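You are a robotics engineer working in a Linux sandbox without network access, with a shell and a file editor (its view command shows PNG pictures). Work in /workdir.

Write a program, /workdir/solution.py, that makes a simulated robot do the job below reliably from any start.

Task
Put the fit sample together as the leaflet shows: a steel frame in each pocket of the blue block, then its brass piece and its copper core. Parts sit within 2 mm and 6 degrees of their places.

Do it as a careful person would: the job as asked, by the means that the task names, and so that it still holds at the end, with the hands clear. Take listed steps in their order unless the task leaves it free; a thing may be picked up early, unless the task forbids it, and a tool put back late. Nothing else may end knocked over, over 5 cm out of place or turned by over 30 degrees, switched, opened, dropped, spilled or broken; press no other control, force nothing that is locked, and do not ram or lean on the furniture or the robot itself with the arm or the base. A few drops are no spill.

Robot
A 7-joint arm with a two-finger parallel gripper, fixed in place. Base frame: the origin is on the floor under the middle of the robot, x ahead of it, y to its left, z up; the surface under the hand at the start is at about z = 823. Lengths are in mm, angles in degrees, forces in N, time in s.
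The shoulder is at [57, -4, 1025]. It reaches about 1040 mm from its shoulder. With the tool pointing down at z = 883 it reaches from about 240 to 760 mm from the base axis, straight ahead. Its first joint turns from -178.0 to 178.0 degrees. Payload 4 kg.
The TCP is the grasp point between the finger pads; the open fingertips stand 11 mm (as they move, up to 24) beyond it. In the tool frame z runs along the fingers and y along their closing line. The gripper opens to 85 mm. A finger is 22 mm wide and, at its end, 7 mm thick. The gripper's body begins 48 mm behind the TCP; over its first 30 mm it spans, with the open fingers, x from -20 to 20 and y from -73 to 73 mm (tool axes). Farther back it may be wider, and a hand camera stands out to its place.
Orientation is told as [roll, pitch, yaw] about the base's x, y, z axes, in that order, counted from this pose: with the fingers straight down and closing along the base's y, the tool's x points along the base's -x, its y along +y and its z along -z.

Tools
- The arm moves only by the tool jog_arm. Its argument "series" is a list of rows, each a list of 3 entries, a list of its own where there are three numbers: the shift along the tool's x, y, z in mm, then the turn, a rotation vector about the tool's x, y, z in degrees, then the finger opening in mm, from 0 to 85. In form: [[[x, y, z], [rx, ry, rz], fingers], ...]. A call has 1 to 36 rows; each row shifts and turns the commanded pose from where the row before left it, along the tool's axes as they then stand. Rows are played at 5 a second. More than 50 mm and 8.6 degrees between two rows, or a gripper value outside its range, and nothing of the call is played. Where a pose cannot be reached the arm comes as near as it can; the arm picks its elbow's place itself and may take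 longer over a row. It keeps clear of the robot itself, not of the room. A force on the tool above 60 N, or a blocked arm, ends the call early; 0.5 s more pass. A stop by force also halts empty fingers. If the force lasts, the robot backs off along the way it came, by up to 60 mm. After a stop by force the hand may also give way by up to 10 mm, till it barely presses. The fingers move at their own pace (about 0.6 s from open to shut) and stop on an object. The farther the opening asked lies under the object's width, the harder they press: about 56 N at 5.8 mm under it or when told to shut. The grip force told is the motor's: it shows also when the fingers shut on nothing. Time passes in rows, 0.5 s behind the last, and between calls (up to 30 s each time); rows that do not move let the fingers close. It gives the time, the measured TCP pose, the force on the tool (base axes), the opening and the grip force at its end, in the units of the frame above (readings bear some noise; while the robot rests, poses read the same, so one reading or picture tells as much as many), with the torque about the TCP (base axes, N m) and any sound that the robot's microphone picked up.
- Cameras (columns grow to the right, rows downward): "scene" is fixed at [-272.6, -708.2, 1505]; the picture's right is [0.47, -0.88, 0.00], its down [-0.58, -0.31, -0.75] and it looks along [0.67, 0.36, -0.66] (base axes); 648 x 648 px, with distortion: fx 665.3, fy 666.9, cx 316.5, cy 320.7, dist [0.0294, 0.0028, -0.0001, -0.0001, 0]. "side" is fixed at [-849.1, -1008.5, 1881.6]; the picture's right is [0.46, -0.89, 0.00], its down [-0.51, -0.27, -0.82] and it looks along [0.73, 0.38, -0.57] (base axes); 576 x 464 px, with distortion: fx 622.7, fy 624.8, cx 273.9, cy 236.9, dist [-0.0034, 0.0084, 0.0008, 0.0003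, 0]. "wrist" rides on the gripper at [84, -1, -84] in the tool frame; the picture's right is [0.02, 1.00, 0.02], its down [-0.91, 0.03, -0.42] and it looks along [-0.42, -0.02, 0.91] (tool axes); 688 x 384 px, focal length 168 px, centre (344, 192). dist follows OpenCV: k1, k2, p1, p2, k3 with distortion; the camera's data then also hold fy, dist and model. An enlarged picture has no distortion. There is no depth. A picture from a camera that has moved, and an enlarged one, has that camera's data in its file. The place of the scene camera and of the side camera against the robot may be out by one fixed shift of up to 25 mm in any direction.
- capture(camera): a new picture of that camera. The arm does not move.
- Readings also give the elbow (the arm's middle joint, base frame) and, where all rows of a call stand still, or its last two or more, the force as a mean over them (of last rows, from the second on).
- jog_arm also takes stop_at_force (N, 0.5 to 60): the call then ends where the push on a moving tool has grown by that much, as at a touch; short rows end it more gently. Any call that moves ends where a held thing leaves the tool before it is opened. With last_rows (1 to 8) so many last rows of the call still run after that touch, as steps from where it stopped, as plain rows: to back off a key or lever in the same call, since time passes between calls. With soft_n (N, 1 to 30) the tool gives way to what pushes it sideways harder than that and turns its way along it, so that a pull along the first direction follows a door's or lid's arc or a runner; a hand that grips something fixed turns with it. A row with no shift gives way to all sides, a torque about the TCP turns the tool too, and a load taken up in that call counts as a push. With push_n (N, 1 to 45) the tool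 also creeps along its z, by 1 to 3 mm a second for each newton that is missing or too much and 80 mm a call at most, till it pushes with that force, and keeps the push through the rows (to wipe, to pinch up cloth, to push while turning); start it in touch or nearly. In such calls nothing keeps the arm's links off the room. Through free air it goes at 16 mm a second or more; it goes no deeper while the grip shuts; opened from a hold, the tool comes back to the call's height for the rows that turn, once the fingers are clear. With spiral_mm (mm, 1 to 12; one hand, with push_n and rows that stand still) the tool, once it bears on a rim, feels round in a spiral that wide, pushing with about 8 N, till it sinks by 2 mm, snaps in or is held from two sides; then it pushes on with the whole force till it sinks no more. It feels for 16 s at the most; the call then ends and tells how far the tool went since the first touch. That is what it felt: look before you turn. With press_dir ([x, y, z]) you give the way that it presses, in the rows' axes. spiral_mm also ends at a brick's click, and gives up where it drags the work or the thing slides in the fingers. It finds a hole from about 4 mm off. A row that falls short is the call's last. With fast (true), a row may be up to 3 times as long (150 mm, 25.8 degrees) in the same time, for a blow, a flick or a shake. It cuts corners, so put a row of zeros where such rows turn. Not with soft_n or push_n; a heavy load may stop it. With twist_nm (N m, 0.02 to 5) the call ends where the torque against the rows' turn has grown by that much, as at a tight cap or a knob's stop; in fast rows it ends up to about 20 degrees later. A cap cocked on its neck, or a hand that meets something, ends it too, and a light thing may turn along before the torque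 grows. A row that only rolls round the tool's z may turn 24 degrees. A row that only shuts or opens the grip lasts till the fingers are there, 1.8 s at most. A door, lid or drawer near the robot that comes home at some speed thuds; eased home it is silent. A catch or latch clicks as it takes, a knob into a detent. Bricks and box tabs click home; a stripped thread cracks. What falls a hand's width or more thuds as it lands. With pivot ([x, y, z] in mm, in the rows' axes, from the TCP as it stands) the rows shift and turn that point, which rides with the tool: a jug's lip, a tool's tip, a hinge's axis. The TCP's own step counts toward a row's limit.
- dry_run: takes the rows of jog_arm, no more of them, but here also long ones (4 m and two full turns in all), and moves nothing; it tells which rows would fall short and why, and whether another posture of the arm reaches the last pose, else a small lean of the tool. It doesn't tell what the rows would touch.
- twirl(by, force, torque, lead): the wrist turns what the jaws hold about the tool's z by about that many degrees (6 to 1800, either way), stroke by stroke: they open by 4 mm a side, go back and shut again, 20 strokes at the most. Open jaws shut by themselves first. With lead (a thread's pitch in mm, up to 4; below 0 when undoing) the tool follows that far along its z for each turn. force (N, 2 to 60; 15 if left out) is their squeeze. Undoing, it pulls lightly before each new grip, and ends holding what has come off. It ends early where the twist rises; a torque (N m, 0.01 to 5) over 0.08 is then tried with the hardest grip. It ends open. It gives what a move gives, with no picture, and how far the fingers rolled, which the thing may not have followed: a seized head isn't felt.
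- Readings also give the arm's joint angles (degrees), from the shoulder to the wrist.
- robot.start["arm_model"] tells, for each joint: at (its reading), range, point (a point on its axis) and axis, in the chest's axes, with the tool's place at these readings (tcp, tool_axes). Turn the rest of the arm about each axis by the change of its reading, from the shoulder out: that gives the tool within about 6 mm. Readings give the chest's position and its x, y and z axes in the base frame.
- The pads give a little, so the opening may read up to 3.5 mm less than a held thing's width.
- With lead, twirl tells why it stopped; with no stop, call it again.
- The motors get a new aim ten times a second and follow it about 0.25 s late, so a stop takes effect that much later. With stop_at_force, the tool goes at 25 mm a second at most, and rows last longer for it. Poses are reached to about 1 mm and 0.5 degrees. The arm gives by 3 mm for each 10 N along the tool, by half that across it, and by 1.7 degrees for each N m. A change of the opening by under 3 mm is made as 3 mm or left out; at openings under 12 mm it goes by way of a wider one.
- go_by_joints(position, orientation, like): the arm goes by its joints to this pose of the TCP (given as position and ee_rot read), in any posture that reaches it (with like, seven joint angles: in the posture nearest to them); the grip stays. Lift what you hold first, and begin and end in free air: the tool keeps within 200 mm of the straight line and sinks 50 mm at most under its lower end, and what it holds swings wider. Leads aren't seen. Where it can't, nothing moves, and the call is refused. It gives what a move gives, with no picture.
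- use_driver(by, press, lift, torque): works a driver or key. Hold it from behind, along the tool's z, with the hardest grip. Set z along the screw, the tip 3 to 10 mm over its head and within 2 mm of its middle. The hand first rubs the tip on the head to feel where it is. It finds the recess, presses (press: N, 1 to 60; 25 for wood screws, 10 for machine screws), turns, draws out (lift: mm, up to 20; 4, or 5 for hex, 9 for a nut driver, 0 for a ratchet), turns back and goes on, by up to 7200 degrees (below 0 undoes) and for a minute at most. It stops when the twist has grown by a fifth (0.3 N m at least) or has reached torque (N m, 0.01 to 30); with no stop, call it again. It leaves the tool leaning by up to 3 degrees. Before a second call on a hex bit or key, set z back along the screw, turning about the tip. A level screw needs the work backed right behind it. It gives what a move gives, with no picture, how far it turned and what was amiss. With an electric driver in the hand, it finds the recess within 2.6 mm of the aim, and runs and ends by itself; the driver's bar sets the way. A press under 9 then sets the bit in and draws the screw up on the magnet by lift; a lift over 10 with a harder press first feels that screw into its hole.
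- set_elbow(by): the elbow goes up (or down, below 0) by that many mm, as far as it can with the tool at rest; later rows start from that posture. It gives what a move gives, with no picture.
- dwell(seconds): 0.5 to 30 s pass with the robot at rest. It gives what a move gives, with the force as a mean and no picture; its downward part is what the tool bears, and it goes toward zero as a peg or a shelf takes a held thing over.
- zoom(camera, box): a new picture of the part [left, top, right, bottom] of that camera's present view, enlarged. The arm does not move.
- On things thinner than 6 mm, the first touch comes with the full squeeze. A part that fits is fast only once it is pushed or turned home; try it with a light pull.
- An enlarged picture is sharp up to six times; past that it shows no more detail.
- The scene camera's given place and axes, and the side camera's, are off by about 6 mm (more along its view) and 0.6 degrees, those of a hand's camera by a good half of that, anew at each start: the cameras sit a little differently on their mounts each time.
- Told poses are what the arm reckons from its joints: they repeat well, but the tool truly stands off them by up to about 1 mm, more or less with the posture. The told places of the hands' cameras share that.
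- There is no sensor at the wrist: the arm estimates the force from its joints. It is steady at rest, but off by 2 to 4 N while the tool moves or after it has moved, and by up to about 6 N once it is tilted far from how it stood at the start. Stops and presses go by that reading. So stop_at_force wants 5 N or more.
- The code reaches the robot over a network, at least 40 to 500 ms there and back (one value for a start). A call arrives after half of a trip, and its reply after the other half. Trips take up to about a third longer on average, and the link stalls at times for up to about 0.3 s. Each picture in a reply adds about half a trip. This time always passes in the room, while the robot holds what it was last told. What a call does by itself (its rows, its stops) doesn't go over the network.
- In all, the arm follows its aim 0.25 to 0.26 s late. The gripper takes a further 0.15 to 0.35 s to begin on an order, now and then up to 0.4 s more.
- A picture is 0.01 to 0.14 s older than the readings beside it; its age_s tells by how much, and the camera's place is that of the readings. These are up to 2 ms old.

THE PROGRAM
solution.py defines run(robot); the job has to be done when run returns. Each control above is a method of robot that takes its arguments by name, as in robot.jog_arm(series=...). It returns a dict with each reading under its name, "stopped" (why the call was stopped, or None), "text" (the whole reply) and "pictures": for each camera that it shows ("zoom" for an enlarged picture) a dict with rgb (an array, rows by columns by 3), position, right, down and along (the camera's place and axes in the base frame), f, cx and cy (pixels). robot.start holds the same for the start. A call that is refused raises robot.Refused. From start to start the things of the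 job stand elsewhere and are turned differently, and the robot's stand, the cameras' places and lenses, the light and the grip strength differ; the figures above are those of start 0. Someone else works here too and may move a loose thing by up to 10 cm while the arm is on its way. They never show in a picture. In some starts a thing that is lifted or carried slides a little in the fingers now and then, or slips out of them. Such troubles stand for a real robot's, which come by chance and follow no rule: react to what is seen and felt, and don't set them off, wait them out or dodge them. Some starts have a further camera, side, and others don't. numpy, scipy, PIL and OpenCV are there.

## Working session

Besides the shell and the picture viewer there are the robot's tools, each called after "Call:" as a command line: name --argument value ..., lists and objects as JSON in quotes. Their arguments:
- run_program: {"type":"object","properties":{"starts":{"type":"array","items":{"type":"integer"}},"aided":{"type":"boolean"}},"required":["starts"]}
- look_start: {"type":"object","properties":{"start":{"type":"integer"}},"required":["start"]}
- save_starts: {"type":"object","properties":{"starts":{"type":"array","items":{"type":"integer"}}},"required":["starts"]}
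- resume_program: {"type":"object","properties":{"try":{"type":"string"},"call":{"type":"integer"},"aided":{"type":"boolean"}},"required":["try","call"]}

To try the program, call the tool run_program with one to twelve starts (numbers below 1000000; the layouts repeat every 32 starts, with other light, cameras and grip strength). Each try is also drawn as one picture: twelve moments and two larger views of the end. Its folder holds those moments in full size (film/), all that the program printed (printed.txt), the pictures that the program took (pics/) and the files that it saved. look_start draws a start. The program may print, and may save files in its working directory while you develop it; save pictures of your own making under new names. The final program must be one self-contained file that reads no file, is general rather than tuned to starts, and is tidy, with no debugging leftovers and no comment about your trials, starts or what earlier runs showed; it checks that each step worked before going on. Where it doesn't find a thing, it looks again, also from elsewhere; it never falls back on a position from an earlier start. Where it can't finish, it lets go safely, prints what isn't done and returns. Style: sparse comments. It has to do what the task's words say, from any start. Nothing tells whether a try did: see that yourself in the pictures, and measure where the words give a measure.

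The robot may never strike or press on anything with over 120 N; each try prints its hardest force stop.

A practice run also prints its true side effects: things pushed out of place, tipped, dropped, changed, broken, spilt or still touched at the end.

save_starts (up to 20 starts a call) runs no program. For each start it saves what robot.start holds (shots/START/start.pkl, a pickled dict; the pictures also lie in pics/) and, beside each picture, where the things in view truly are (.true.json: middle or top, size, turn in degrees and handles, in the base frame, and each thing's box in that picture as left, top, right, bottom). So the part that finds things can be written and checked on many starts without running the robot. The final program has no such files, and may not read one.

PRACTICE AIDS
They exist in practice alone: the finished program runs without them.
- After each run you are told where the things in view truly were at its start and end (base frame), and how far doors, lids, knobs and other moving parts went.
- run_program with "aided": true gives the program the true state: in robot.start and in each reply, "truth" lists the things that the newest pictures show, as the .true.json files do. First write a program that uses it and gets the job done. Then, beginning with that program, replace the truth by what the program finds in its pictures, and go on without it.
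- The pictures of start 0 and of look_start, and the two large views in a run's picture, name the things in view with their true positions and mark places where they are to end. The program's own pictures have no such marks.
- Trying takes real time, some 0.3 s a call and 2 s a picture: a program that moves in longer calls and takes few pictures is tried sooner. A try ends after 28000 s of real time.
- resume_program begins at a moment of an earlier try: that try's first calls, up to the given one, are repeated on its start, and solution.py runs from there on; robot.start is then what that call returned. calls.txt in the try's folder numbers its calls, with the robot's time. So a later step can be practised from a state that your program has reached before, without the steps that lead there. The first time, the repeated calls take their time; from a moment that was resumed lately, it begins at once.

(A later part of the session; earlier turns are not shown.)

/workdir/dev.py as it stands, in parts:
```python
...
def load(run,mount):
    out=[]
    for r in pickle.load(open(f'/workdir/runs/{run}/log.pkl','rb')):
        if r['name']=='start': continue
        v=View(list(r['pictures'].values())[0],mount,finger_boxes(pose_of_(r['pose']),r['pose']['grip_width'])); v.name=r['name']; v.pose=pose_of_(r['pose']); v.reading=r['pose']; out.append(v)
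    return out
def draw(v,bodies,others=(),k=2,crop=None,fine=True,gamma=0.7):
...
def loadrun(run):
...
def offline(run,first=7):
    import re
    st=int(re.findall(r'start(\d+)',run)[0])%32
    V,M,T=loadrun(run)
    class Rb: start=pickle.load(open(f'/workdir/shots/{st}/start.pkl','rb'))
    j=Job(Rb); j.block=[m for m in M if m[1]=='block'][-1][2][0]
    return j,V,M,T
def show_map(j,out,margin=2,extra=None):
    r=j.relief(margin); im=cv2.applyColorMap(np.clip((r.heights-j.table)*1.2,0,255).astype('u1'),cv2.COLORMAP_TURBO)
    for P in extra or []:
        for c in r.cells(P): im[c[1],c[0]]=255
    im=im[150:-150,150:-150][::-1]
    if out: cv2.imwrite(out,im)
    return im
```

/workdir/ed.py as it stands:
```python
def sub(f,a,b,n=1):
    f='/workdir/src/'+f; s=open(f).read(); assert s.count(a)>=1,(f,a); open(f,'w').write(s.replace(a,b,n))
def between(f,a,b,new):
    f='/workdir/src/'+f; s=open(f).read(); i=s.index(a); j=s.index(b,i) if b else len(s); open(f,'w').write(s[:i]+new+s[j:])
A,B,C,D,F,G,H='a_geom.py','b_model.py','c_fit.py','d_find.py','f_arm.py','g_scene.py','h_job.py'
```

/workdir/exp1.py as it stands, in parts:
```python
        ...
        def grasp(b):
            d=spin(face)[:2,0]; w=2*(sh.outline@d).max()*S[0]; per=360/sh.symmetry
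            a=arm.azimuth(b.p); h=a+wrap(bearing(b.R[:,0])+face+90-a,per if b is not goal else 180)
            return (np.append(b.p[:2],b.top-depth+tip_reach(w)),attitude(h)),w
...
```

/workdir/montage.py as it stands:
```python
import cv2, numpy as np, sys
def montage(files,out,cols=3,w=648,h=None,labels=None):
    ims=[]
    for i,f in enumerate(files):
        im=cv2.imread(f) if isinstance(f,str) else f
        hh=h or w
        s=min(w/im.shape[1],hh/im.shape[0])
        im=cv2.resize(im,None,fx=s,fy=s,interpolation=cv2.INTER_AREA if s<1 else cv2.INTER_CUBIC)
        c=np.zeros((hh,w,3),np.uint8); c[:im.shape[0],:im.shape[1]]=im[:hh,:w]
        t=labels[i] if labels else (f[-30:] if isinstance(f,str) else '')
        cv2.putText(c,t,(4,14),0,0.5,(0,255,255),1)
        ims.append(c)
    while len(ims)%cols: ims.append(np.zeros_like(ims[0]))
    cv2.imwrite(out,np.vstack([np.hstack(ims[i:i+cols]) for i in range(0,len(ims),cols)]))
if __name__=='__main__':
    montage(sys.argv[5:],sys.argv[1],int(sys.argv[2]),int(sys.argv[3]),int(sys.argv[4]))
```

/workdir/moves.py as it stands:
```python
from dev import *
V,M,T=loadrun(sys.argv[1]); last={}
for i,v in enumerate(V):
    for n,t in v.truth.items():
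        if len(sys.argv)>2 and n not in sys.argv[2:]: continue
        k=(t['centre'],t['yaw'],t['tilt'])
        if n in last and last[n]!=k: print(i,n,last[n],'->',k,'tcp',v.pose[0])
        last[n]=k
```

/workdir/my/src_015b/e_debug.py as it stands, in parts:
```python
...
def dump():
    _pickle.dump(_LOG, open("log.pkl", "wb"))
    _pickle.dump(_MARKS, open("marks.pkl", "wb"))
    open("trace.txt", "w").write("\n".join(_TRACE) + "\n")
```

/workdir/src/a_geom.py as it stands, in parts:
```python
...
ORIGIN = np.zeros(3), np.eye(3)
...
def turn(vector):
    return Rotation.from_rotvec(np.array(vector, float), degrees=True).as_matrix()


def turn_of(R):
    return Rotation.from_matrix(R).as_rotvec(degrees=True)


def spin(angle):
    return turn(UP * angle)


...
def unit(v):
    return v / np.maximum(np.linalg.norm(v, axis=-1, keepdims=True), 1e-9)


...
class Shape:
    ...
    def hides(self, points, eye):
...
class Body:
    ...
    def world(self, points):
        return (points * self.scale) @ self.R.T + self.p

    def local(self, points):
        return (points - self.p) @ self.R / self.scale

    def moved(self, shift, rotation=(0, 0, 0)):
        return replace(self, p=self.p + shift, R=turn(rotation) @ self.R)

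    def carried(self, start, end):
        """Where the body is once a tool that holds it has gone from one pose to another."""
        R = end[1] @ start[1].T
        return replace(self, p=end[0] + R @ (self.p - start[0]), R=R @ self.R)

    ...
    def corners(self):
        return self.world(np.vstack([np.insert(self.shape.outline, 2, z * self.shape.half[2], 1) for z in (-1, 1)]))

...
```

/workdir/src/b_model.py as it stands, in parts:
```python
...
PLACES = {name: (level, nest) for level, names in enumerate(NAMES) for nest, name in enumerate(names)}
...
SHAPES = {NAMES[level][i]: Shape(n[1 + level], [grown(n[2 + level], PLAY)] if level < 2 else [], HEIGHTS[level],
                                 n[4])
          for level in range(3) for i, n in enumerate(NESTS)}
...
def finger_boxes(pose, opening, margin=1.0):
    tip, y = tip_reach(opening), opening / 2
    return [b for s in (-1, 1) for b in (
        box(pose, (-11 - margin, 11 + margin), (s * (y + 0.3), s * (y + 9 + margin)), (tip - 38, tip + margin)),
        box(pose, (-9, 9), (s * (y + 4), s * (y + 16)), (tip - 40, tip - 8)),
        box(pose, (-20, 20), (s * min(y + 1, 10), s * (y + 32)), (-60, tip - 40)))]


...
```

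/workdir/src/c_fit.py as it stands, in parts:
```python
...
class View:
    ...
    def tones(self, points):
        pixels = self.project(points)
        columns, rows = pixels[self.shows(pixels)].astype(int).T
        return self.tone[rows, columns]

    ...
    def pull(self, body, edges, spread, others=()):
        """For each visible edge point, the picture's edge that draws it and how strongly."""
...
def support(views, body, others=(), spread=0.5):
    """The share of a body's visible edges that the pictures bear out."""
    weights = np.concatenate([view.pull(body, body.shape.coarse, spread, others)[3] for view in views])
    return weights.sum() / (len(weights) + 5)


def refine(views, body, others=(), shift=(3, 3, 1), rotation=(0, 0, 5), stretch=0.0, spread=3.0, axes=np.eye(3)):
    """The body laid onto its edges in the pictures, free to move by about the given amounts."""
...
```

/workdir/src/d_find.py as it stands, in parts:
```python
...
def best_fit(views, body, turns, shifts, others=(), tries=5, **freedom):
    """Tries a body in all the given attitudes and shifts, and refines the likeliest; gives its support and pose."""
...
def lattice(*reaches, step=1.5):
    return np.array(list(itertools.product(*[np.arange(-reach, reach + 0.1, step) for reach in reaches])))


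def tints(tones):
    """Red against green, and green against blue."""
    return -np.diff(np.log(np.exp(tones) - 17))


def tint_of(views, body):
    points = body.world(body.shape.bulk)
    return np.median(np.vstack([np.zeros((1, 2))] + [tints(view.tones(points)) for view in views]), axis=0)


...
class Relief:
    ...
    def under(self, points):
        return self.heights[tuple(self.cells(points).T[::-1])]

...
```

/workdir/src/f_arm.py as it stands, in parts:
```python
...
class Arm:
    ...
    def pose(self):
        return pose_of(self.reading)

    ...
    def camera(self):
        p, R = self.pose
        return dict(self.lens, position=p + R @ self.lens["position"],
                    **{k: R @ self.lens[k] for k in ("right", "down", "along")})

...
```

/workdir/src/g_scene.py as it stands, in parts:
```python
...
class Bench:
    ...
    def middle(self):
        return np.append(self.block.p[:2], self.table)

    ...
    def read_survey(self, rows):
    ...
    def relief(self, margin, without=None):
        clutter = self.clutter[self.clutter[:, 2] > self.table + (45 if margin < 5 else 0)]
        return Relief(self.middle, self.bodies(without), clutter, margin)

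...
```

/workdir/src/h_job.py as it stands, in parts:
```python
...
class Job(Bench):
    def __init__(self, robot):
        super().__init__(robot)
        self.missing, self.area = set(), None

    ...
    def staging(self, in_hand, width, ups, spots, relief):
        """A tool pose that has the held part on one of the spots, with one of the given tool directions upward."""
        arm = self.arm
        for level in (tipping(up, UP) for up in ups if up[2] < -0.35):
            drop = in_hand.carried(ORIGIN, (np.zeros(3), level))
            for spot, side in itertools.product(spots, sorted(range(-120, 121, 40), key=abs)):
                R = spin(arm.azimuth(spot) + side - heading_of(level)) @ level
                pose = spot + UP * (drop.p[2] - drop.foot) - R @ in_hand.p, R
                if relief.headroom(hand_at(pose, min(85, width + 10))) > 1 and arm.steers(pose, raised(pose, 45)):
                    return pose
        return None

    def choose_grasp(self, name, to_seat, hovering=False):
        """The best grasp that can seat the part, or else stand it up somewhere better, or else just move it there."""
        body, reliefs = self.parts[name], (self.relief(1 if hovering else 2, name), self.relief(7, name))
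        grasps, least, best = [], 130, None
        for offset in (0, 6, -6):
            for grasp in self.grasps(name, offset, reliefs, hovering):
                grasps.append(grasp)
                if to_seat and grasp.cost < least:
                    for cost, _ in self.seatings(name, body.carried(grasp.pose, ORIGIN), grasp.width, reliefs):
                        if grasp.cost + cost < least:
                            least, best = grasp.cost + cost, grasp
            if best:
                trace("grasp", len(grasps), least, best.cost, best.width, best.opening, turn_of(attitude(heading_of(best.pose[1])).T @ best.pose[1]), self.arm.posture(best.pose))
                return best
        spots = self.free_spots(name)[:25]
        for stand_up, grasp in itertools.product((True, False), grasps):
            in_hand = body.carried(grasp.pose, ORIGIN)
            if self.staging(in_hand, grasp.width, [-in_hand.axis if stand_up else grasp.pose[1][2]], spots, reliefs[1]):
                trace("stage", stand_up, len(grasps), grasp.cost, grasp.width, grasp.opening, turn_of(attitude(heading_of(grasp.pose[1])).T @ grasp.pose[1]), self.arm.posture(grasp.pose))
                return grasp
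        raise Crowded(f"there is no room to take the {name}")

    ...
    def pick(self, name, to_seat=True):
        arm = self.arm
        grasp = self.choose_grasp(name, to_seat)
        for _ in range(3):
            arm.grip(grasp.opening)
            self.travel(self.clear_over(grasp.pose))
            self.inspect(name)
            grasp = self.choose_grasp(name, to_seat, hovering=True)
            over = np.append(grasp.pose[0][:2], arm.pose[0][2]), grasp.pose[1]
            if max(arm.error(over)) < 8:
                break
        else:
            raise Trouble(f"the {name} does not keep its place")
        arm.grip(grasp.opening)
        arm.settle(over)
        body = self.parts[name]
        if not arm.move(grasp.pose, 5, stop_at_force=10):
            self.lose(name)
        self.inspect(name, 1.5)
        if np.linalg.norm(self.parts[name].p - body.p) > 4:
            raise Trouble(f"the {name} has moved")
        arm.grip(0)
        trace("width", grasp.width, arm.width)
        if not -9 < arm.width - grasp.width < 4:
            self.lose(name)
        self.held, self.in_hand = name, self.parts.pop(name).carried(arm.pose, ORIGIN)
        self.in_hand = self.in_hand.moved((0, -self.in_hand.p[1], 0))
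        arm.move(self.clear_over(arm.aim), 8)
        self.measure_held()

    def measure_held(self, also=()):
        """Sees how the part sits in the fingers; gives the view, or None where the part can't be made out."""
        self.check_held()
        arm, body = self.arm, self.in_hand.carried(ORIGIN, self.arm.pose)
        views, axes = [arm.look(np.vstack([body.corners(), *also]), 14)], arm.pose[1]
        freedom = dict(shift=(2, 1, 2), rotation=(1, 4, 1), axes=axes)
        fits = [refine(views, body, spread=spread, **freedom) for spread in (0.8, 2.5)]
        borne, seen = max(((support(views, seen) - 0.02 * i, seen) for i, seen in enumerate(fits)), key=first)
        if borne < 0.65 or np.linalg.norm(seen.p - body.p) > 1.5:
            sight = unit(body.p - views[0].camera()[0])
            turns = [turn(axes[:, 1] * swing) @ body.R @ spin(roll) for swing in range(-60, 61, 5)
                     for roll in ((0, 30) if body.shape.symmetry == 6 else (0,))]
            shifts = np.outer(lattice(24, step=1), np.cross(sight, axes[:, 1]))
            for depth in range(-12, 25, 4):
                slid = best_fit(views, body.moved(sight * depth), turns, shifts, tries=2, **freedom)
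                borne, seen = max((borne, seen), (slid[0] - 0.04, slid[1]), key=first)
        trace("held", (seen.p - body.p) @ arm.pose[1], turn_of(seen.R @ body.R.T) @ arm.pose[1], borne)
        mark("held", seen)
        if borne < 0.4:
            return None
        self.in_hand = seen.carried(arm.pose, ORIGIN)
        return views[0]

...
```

```bash
cd /workdir && sed -n '708,892p' runs/018_start15/trace.txt | grep -v "^jog\|^dwell" | sed 's/ T\[[^]]*\]//; s/{.mean force.*//' | grep -v "^move" | cut -c1-150 | tr -s ' ' | paste -sd' ' | sed 's/ picture /\n/g'; python moves.py 018_start15 "square core" | cut -d'>' -f1,2 | sed 's/(.*->//'; sed -n '565,580p' runs/018_start15/trace.txt | grep -v "^jog" | cut -c1-150
```

```text
picture 133 found square core 0.81 (array([ 518.1 , -357.97, 688.95]), 89.98152674346416, 0.6083563780014174, True) grasp 174 97.70 78.60 16.10 32.10 [-0.51 55. -0.26] [ -10.69 73.74 0. 71.93 58.76 68.61 -143.27]
134 inspect [ 0.52 0.43 -0.04] [ 0.3 -0.13 -0.05] [0.95 0.95 0.93] 0.45 0.90 grasp 175 98.42 79.35 16.10 32.10 [-0.51 55. -0.27] [ -10.64 73.79 0. 71.76 58.65 68.71 -143.18]
135 inspect [-0.25 0.03 -0.04] [ 0.21 -0.09 -0.01] [0.95 0.95 0.93] 0.31 0.90 width 16.10 16.00
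136 held [-2.28 0.23 2.12] [ 0.15 16.12 -0.1 ] 0.79 refused it found no way there; nothing moved
137 held [ 0.19 0.18 -0.06] [ 0.14 0.28 -0.11] 0.82 ===== square core stage True 38 5.65 16.10 32.10 [-0.57 -5. 0.02] [-31.08 60.82 0. 72.09 0.69 52.1 -0.67]
138 inspect [ 1.37 -2.41 -0.01] [0.03 0.04 3.77] [0.95 0.95 0.93] -1.71 0.65 stage True 40 16.52 16.10 32.10 [-0.56 -5. 0.02] [-31.04 61.05 0. 71.5 1.09 52.42 2.81]
139 inspect [ 1.41 -0.62 -0.04] [-0.03 0.19 0.53] [0.95 0.95 0.93] -1.71 0.65 width 16.10 16.00
140 held [-4.6 0.11 4.38] [ 0.22 -14.69 0.68] 0.78
141 held [-0.3 -0.84 -0.26] [ 0.08 -0.08 0.28] 0.80 ===== square core stage True 139 20.37 16.10 32.10 [ -0.33 -20. 0.06] [-27.36 76.61 0. 36.3 0.3 87.1 -0.19]
142 inspect [ 0.24 -1.05 0.04] [ 0.07 -0.09 0.2 ] [0.95 0.95 0.93] 0.42 0.88 stage True 143 20.80 16.10 32.10 [ -0.23 -20. 0.04] [-27.44 76.75 0. 35.94 0.29 87.3 0.12]
143 inspect [0.1 0.08 0.09] [ 0.16 0.1 -0.04] [0.95 0.95 0.93] 0.58 0.86 width 16.10 16.00
144 held [ 0.06 0.13 -0.05] [ 0.2 -0.21 0.11] 0.81
145 held [-0.04 -0.17 0.46] [ 0.01 0. -0.06] 0.81 ===== square core stage True 137 50.06 16.10 32.10 [ 0.05 50. 0.02] [-27.71 62.73 0. 124.28 0.33 -57.01 -0.02]
146 inspect [ 0.1 -0.13 0.01] [ 0.03 0.07 -0.47] [0.95 0.95 0.93] 0.48 0.88 stage True 155 51.16 16.10 32.10 [ 0.04 50. 0.02] [-27.37 62.73 0. 124.25 -0.41 -56.98 -0.13]
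147 inspect [0.16 0.11 0.05] [-0.04 -0.07 -0.01] [0.95 0.95 0.93] 0.50 0.86 width 16.10 16.00
148 held [-0.49 0.11 1.52] [-0.4 3.05 0.36] 0.83
149 held [-0.26 -0.34 0.71] [-0.15 0.01 0.07] 0.85 ===== hexagon core grasp 74 11.88 0.04 15.97 31.97 [0. 0. 0.] [-31.64 65.94 0. 53.82 -0. 60.24 0.5 ]
150 inspect [-0.1 0.12 0.23] [ 0. 0. -2.73] [0.94 0.94 0.92] 0.79 0.88 grasp 74 21.54 9.08 15.97 31.97 [ 0. 0. -0.] [-31.63 65.91 0. 53.87 0. 60.22 -2.23]
151 inspect [ 0.43 -0.1 0.57] [ 0. 0. -0.06] [0.94 0.94 0.91] 1.67 0.89 width 15.97 16.00
152 held [-0.14 0.14 -0.44] [-0.07 -0.29 0.03] 0.86
123 square core  ([533.0, -283.0, 720.0], 95.0, 0) tcp [ 532.6 -282.6  747.1]
124 square core  ([518.0, -358.0, 689.0], -24.0, 90) tcp [ 359.4 -255.3  899.9]
136 square core  ([518.0, -357.0, 706.0], -24.0, 90) tcp [ 527.  -337.7  722.8]
137 square core  ([546.0, -297.0, 713.0], 59.0, 90) tcp [ 528.1 -285.7  730. ]
138 square core  ([545.0, -298.0, 689.0], 62.0, 90) tcp [ 547.  -297.3  747.2]
140 square core  ([544.0, -298.0, 707.0], 62.0, 90) tcp [ 547.9 -299.9  726. ]
141 square core  ([580.0, -272.0, 706.0], 62.0, 90) tcp [ 583.6 -274.3  724.5]
142 square core  ([581.0, -272.0, 689.0], 63.0, 90) tcp [ 585.8 -274.7  739.5]
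144 square core  ([581.0, -272.0, 705.0], 63.0, 90) tcp [ 586.6 -275.1  724.8]
145 square core  ([581.0, -271.0, 705.0], 63.0, 90) tcp [ 586.4 -274.1  725.3]
146 square core  ([581.0, -272.0, 689.0], 62.0, 90) tcp [ 567.7 -265.   737.2]
148 square core  ([580.0, -272.0, 705.0], 62.0, 90) tcp [ 566.9 -264.9  723.1]
149 square core  ([581.0, -270.0, 719.0], -173.0, 3) tcp [ 592.7 -255.4  734. ]
150 square core  ([581.0, -271.0, 704.0], -173.0, 0) tcp [ 619.6 -345.   767.6]
178 square core  ([582.0, -271.0, 720.0], -173.0, 0) tcp [ 581.5 -270.7  747.8]
179 square core  ([522.0, -39.0, 763.0], 172.0, 0) tcp [521.7 -38.7 791.4]
180 square core  ([522.0, -39.0, 752.0], 172.0, 0) tcp [521.9 -39.  779.5]
181 square core  ([521.0, -39.0, 713.0], 172.0, 0) tcp [521.8 -39.8 785.5]
line up [ 0.28 -0.05  0.94] [  0.51  -0.22 -11.81] 0.23
move [ 511.71 -110.32  768.9 ] [-0.21  0.02 -0.4 ] 0.23 t532.5 F[1.6, 0.2, -1.4] T[-0.07, 0.27, -0.05] w37.6 g68.7 q[-14, 42, 0, 102, 0, 35, 6]  
move [ 511.71 -110.32  757.09] [-0.31  0.12 -0.29] 0.23 t533.6 F[-0.3, 1.0, -1.1] T[-0.08, 0.02, -0.09] w37.6 g68.7 q[-14, 44, 0, 103, 0, 33, 6]  
picture 111
held [-0.34 -0.18 -0.02] [0.03 0.07 0.01] 0.82
line up [-0.18  0.16  1.1 ] [ 0.19 -0.13  0.44] 0.22
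move [ 511.71 -110.32  749.09] [0.39 0.02 2.71] 0.23 t535.8 F[-1.8, 1.3, 5.7] T[0.04, -0.03, -0.04] w37.6 g68.4 q[-14, 44, 0, 103, 0, 33, 6]  
dwell [ 511.71 -110.32  749.09] [0.39 0.02 2.71] 0.14 t536.9 F[-1.7, 1.4, 5.5] T[-0.13, -0.02, -0.1] w37.6 g68.5 q[-14, 44, 0, 103, 0, 33, 6]  {'mean 
move [ 512.1  -110.3   737.56] [-0.1  -0.1  12.44] 0.28 t538.5 F[-0.2, 0.7, -2.6] T[-0.05, 0.04, -0.01] w37.6 g68.6 q[-14, 45, 0, 103, 0, 33, 6] stopp
dwell [ 512.1  -110.3   737.56] [ 0.2   0.1  14.04] 0.20 t539.5 F[0.2, 0.5, -2.5] T[-0.02, -0.01, -0.01] w37.6 g68.8 q[-14, 44, 0, 103, 0, 33, 6]  {'m
lowered 14.13
```

```bash
cd /workdir && cat > t11.py <<'E'
from dev import *
V,M,T=loadrun('018_start15')
get=lambda i,t:[m for m in M if m[0]==i and m[1]==t][0][2][0]
b=get(135,'inspect').carried(V[135].pose,V[136].pose); s=get(136,'held'); v=V[136]
fr=dict(shift=(2, 1, 2), rotation=(1, 4, 1), axes=v.pose[1])
r=[refine([v],b,spread=sp,**fr) for sp in (.8,2.5)]
for x in (b,*r,s): print(x.p,x.lean,support([v],x),support([v],x,spread=.25))
montage([draw(v,[],k=1),draw(v,[b],k=1),draw(v,[r[0]],k=1),draw(v,[s],k=1)],'my/m.png',2,688,384)
E
python t11.py
```

```text
[ 517.97 -357.09  706.12] 89.36385479240688 0.6260021927768337 0.3601910903925116
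[ 517.79 -357.45  703.96] 89.80150558976929 0.7385486176624997 0.4443345428206158
[ 518.38 -356.73  705.87] 87.69864034734124 0.7470358778433148 0.48301217623534365
[ 517.85 -357.44  702.74] 74.51877771867846 0.8275692634879394 0.6953910748814035
```

View /workdir/my/m.png

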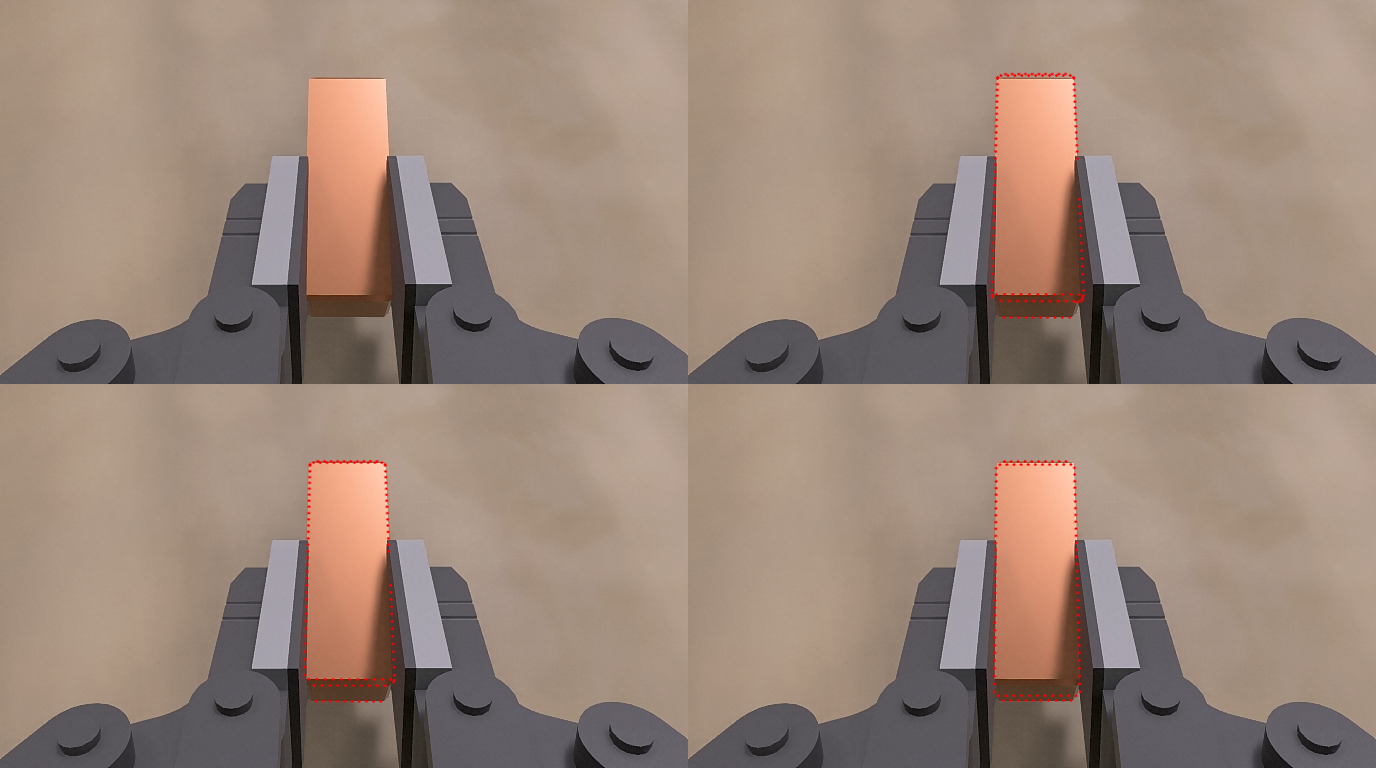

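```bash
cd /workdir && python - <<'E'
from ed import *
sub(B,'s * (y + 0.3)','s * (y - 0.8)')
E
cat > t12.py <<'E'
from dev import *
names={id(s):n for n,s in SHAPES.items()}
rng=np.random.default_rng(1); out=[]
def ev(v,b,sp=.5):
    w=v.pull(b,b.shape.coarse,sp)[3]; return w.sum(),len(w)
for run in sys.argv[2:]:
    V,M,T=loadrun(run); last=None
    for i,tag,bs in M:
        if tag=='inspect': last=(i,bs[0])
        if tag!='held' or last is None or i-last[0]>3: continue
        v=V[i]; n=names[id(bs[0].shape)]; axes=v.pose[1]
        ref=last[1].carried(V[last[0]].pose,ORIGIN); ref=ref.moved((0,-ref.p[1],0)).carried(ORIGIN,v.pose)
        if n not in v.truth or np.linalg.norm(ref.p-v.truth[n]['centre'])>3 or abs(ref.lean-min(v.truth[n]['tilt'],180-v.truth[n]['tilt']))>2: continue
        if ref.lean<45 and rng.random()>(.5 if 'core' in n else .15): continue
        for slid in (0,1):
            body=ref.moved(axes@np.array([rng.uniform(-6,6),0,rng.uniform(-13,0)])*slid,axes[:,1]*rng.uniform(-20,20)*slid*rng.integers(2))
            fr=dict(shift=(2, 1, 2), rotation=(1, 4, 1), axes=axes)
            fits=[refine([v],body,spread=sp,**fr) for sp in (.8,2.5)]
            sight = unit(body.p - v.camera()[0])
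            turns = [turn(axes[:, 1] * swing) @ body.R @ spin(roll) for swing in range(-40, 41, 5) for roll in ((0, 30) if body.shape.symmetry == 6 else (0,))]
            shifts = np.outer(lattice(24, step=1), np.cross(sight, axes[:, 1]))
            fits+=[best_fit([v], body.moved(sight * depth), turns, shifts, tries=2, **fr)[1] for depth in range(-12, 25, 4)]
            d=lambda a,b:(np.linalg.norm(a.p-b.p),np.linalg.norm(turn_of(a.R@b.R.T)))
            out.append((run,i,n,slid,np.array([(*ev(v,f),*ev(v,f,.3),*d(f,ref),*d(f,body)) for f in fits])))
pickle.dump(out,open(sys.argv[1],'wb'))
E
(python t12.py my/h1.pkl 018_start15 018_start2 015_start1 & python t12.py my/h2.pkl 018_start4 016_start18 016_start22; wait)
cat > t13.py <<'E'
import pickle,numpy as np
np.set_printoptions(precision=2,suppress=True,linewidth=200)
O=pickle.load(open('my/h1.pkl','rb'))+pickle.load(open('my/h2.pkl','rb')); print(len(O))
bad=lambda r:r[4]>2.5 or r[5]>3
print('oracle',[sum(all(bad(r) for r in A) for *_,s,A in O if s==k) for k in (0,1)])
for col in (0,2):
  for base in (None,.2,.35):
    for pen in (.04,.08,.12):
        e=[0,0]
        for run,i,n,s,A in O:
            sc=A[:,col]/(A[:,1]+5) if base is None else (A[:,col]-base*A[:,1])/A[0,1]
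            sc=sc-np.r_[0,.02,[pen]*(len(A)-2)]; e[s]+=bad(A[sc.argmax()])
        print(col,base,pen,[int(x) for x in e],end=' | ')
    print()
print(np.sort([max(A[:2,0]/(A[:2,1]+5)) for *_,s,A in O if s and bad(A[0]) and bad(A[1])])[::-1][:15]); print(np.sort([max(A[:2,0]/(A[:2,1]+5)) for *_,s,A in O if not s])[:15])
E
python t13.py
```

```text
108
oracle [0, 3]
0 None 0.04 [3, 9] | 0 None 0.08 [3, 10] | 0 None 0.12 [1, 15] | 
0 0.2 0.04 [11, 17] | 0 0.2 0.08 [10, 15] | 0 0.2 0.12 [9, 17] | 
0 0.35 0.04 [10, 14] | 0 0.35 0.08 [9, 13] | 0 0.35 0.12 [4, 14] | 
2 None 0.04 [4, 11] | 2 None 0.08 [4, 11] | 2 None 0.12 [1, 13] | 
2 0.2 0.04 [7, 12] | 2 0.2 0.08 [6, 13] | 2 0.2 0.12 [4, 12] | 
2 0.35 0.04 [6, 10] | 2 0.35 0.08 [5, 11] | 2 0.35 0.12 [4, 11] | 
[0.81 0.78 0.76 0.76 0.73 0.72 0.71 0.71 0.67 0.66 0.65 0.65 0.64 0.64 0.63]
[0.62 0.65 0.69 0.7  0.7  0.72 0.72 0.72 0.72 0.73 0.73 0.73 0.73 0.73 0.73]
```

```bash
cd /workdir && cat >> t13.py <<'E'
for run,i,n,s,A in O:
    sh=A[:,0]/(A[:,1]+5); sc=sh-np.r_[0,.02,[.06]*(len(A)-2)]; k=sc.argmax(); good=[j for j in range(len(A)) if not bad(A[j])]
    if bad(A[k]): print(run,i,n,s,'chosen',k,'%.2f'%sh[k],A[k,1],A[k,4:],'good',[('%.2f'%sh[j],int(A[j,1])) for j in sorted(good,key=lambda j:-sh[j])[:1]])
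E
python t13.py | tail -14
```

```text
2 0.35 0.04 [6, 10] | 2 0.35 0.08 [5, 11] | 2 0.35 0.12 [4, 11] | 
[0.81 0.78 0.76 0.76 0.73 0.72 0.71 0.71 0.67 0.66 0.65 0.65 0.64 0.64 0.63]
[0.62 0.65 0.69 0.7  0.7  0.72 0.72 0.72 0.72 0.73 0.73 0.73 0.73 0.73 0.73]
018_start15 136 square core 1 chosen 6 0.77 26.0 [ 2.5  19.53  5.88 33.51] good []
018_start15 171 oblong core 1 chosen 2 0.73 118.0 [20.61  7.08 11.92  9.13] good [('0.68', 76)]
018_start2 102 square core 1 chosen 8 0.79 37.0 [ 2.51  0.93  9.63 18.03] good []
018_start2 103 square core 1 chosen 8 0.69 30.0 [ 7.71 23.54 12.56  3.67] good []
018_start2 140 oblong core 1 chosen 0 0.79 80.0 [2.82 3.56 5.51 3.56] good [('0.83', 76)]
015_start1 77 square core 0 chosen 4 0.81 37.0 [2.79 1.93 2.79 1.93] good [('0.73', 34)]
015_start1 84 hexagon core 0 chosen 0 0.72 61.0 [3.47 2.67 3.47 2.67] good [('0.75', 59)]
015_start1 84 hexagon core 1 chosen 5 0.77 59.0 [ 4.19  1.99  9.81 15.71] good [('0.75', 59)]
016_start18 77 square core 1 chosen 10 0.79 39.0 [ 4.18  1.5  15.61  6.41] good [('0.78', 39)]
016_start18 78 square core 0 chosen 2 0.83 68.0 [6.89 2.61 6.89 2.61] good [('0.74', 37)]
016_start18 78 square core 1 chosen 1 0.78 64.0 [5.99 3.69 4.1  1.69] good [('0.74', 37)]
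```

```bash
cd /workdir && python - <<'E'
s=open('t12.py').read()
s=s.replace("*d(f,body)) for f in fits])))","*d(f,body),*fill(v,f,tint_of([V[last[0]]],last[1]))) for f in fits])))")
s=s.replace("for run in sys.argv[2:]:","""def fill(v,b,tint):
    pts=b.world(b.shape.bulk); eye=v.camera()[0]
    for o in v.fingers: pts=pts[~o.shape.hides(o.local(pts),o.local(eye))]
    d=np.linalg.norm((tints(v.tones(pts))-tint)*(1,.6),axis=1)
    return [(d<t).mean() for t in (.12,.2,.3)]
for run in sys.argv[2:]:""").replace("(.5 if 'core' in n else .15)","(.9 if 'core' in n else .15)")
open('t12.py','w').write(s)
E
(python t12.py my/h1.pkl 018_start15 018_start2 015_start1 & python t12.py my/h2.pkl 018_start4 016_start18 016_start22; wait)
cat > t13.py <<'E'
import pickle,numpy as np
np.set_printoptions(precision=2,suppress=True,linewidth=200)
O=pickle.load(open('my/h1.pkl','rb'))+pickle.load(open('my/h2.pkl','rb')); print(len(O))
for lim in ((2.5,3),(5,7)):
  bad=lambda r:r[4]>lim[0] or r[5]>lim[1]
  print('oracle',[sum(all(bad(r) for r in A) for *_,s,A in O if s==k) for k in (0,1)])
  for col in (8,9,10):
    for w in (0,.5,1.5)[col>8:]:
      for pen in (.04,.08,.12):
        e=[0,0]
        for run,i,n,s,A in O:
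            sc=A[:,0]/(A[:,1]+5)+w*np.nan_to_num(A[:,col])
            sc=sc-np.r_[0,.02,[pen]*(len(A)-2)]; e[s]+=bad(A[sc.argmax()])
        print(col,w,pen,[int(x) for x in e],end=' | ')
      print()
for col in (8,9,10): print(np.sort([A[0,col] for *_,s,A in O if not s])[[0,1,2,5,10,20,40]])
E
python t13.py
```

```text
154
oracle [0, 4]
8 0 0.04 [5, 14] | 8 0 0.08 [4, 15] | 8 0 0.12 [2, 18] | 
8 0.5 0.04 [7, 18] | 8 0.5 0.08 [4, 18] | 8 0.5 0.12 [2, 20] | 
8 1.5 0.04 [20, 26] | 8 1.5 0.08 [15, 28] | 8 1.5 0.12 [10, 27] | 
9 0.5 0.04 [6, 14] | 9 0.5 0.08 [4, 13] | 9 0.5 0.12 [2, 17] | 
9 1.5 0.04 [14, 21] | 9 1.5 0.08 [9, 22] | 9 1.5 0.12 [7, 23] | 
10 0.5 0.04 [5, 12] | 10 0.5 0.08 [4, 12] | 10 0.5 0.12 [2, 15] | 
10 1.5 0.04 [10, 16] | 10 1.5 0.08 [8, 17] | 10 1.5 0.12 [6, 19] | 
oracle [0, 1]
8 0 0.04 [1, 7] | 8 0 0.08 [1, 7] | 8 0 0.12 [0, 11] | 
8 0.5 0.04 [2, 9] | 8 0.5 0.08 [1, 9] | 8 0.5 0.12 [1, 13] | 
8 1.5 0.04 [14, 18] | 8 1.5 0.08 [12, 22] | 8 1.5 0.12 [8, 21] | 
9 0.5 0.04 [1, 5] | 9 0.5 0.08 [1, 7] | 9 0.5 0.12 [0, 10] | 
9 1.5 0.04 [7, 11] | 9 1.5 0.08 [6, 15] | 9 1.5 0.12 [5, 17] | 
10 0.5 0.04 [1, 4] | 10 0.5 0.08 [1, 4] | 10 0.5 0.12 [0, 8] | 
10 1.5 0.04 [5, 7] | 10 1.5 0.08 [4, 8] | 10 1.5 0.12 [3, 11] | 
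[0.04 0.07 0.1  0.17 0.26 0.37 0.62]
[0.38 0.39 0.4  0.51 0.63 0.73 0.9 ]
[0.6  0.65 0.66 0.76 0.78 0.96 1.  ]
```

```bash
cd /workdir && python - <<'E'
from ed import *
between(H,'        borne, seen = max(((support(views, seen) - 0.02','            sight = unit(','''        borne, seen = max(((support(views, seen) - 0.02 * i, seen) for i, seen in enumerate(fits)), key=first)
        if borne < self.last_support - 0.06 or np.abs(seen.corners() - body.corners()).max() > 1.5:
''')
sub(H,'slid[0] - 0.04','slid[0] - 0.08')
sub(H,'''        if borne < 0.4:
            return None
        self.in_hand = seen.carried(arm.pose, ORIGIN)
''','''        if borne < 0.4:
            return None
        self.in_hand, self.last_support = seen.carried(arm.pose, ORIGIN), support(views, seen)
''')
sub(H,'self.missing, self.area = set(), None','self.missing, self.area, self.last_support = set(), None, 0.0')
sub(H,'self.in_hand = self.in_hand.moved((0, -self.in_hand.p[1], 0))','self.in_hand, self.last_support = self.in_hand.moved((0, -self.in_hand.p[1], 0)), 0.72')
sub(H,'for up in ups if up[2] < -0.35)','for up in ups if up[2] < -0.3)')
sub(H,'''            if self.staging(in_hand, grasp.width, [-in_hand.axis if stand_up else grasp.pose[1][2]], spots, reliefs[1]):''','''            up = -in_hand.axis if stand_up else grasp.pose[1][2]
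            if up[2] < -0.39 and self.staging(in_hand, grasp.width, [up], spots, reliefs[1]):''')
E
python build.py
cat > verdict.py <<'E'
# judges aided runs from the last truth; also checks that true clutter is covered by the height map
from dev import *
import re
for run in sorted(glob.glob('runs/'+sys.argv[1]+'*'),key=lambda d:int(re.findall(r'start(\d+)',d)[0])):
    j,V,M,T=offline(run[5:]); k=[i for i,t,b in M if t=='block'][-2]+1
    j.read_survey([V[k:k+8],V[k+8:k+16],V[k+16:k+25]]); r=j.relief(2); out=[]
    for n,t in T.items():
        if n in PLACES or n=='leaflet' or 'centre' not in t: continue
        c=np.array(t['centre']); d=np.linalg.norm(c[:2]-j.middle[:2])
        out.append('%s d%.0f h%.0f map%+.0f'%(n,d,t['foot_top_z'][1]-j.table,r.under(c+lattice(*(np.array(t['size'][:2])/4),0,step=5)@spin(t['yaw']).T).min()-t['foot_top_z'][1]))
    print(run[5:],len(j.parts),'; '.join(out)); show_map(j,f'my/map_{run[5:]}.png',5,[j.solid[j.solid[:,2]>j.table+25]])
E
```

```text
unused []
1484 lines
```

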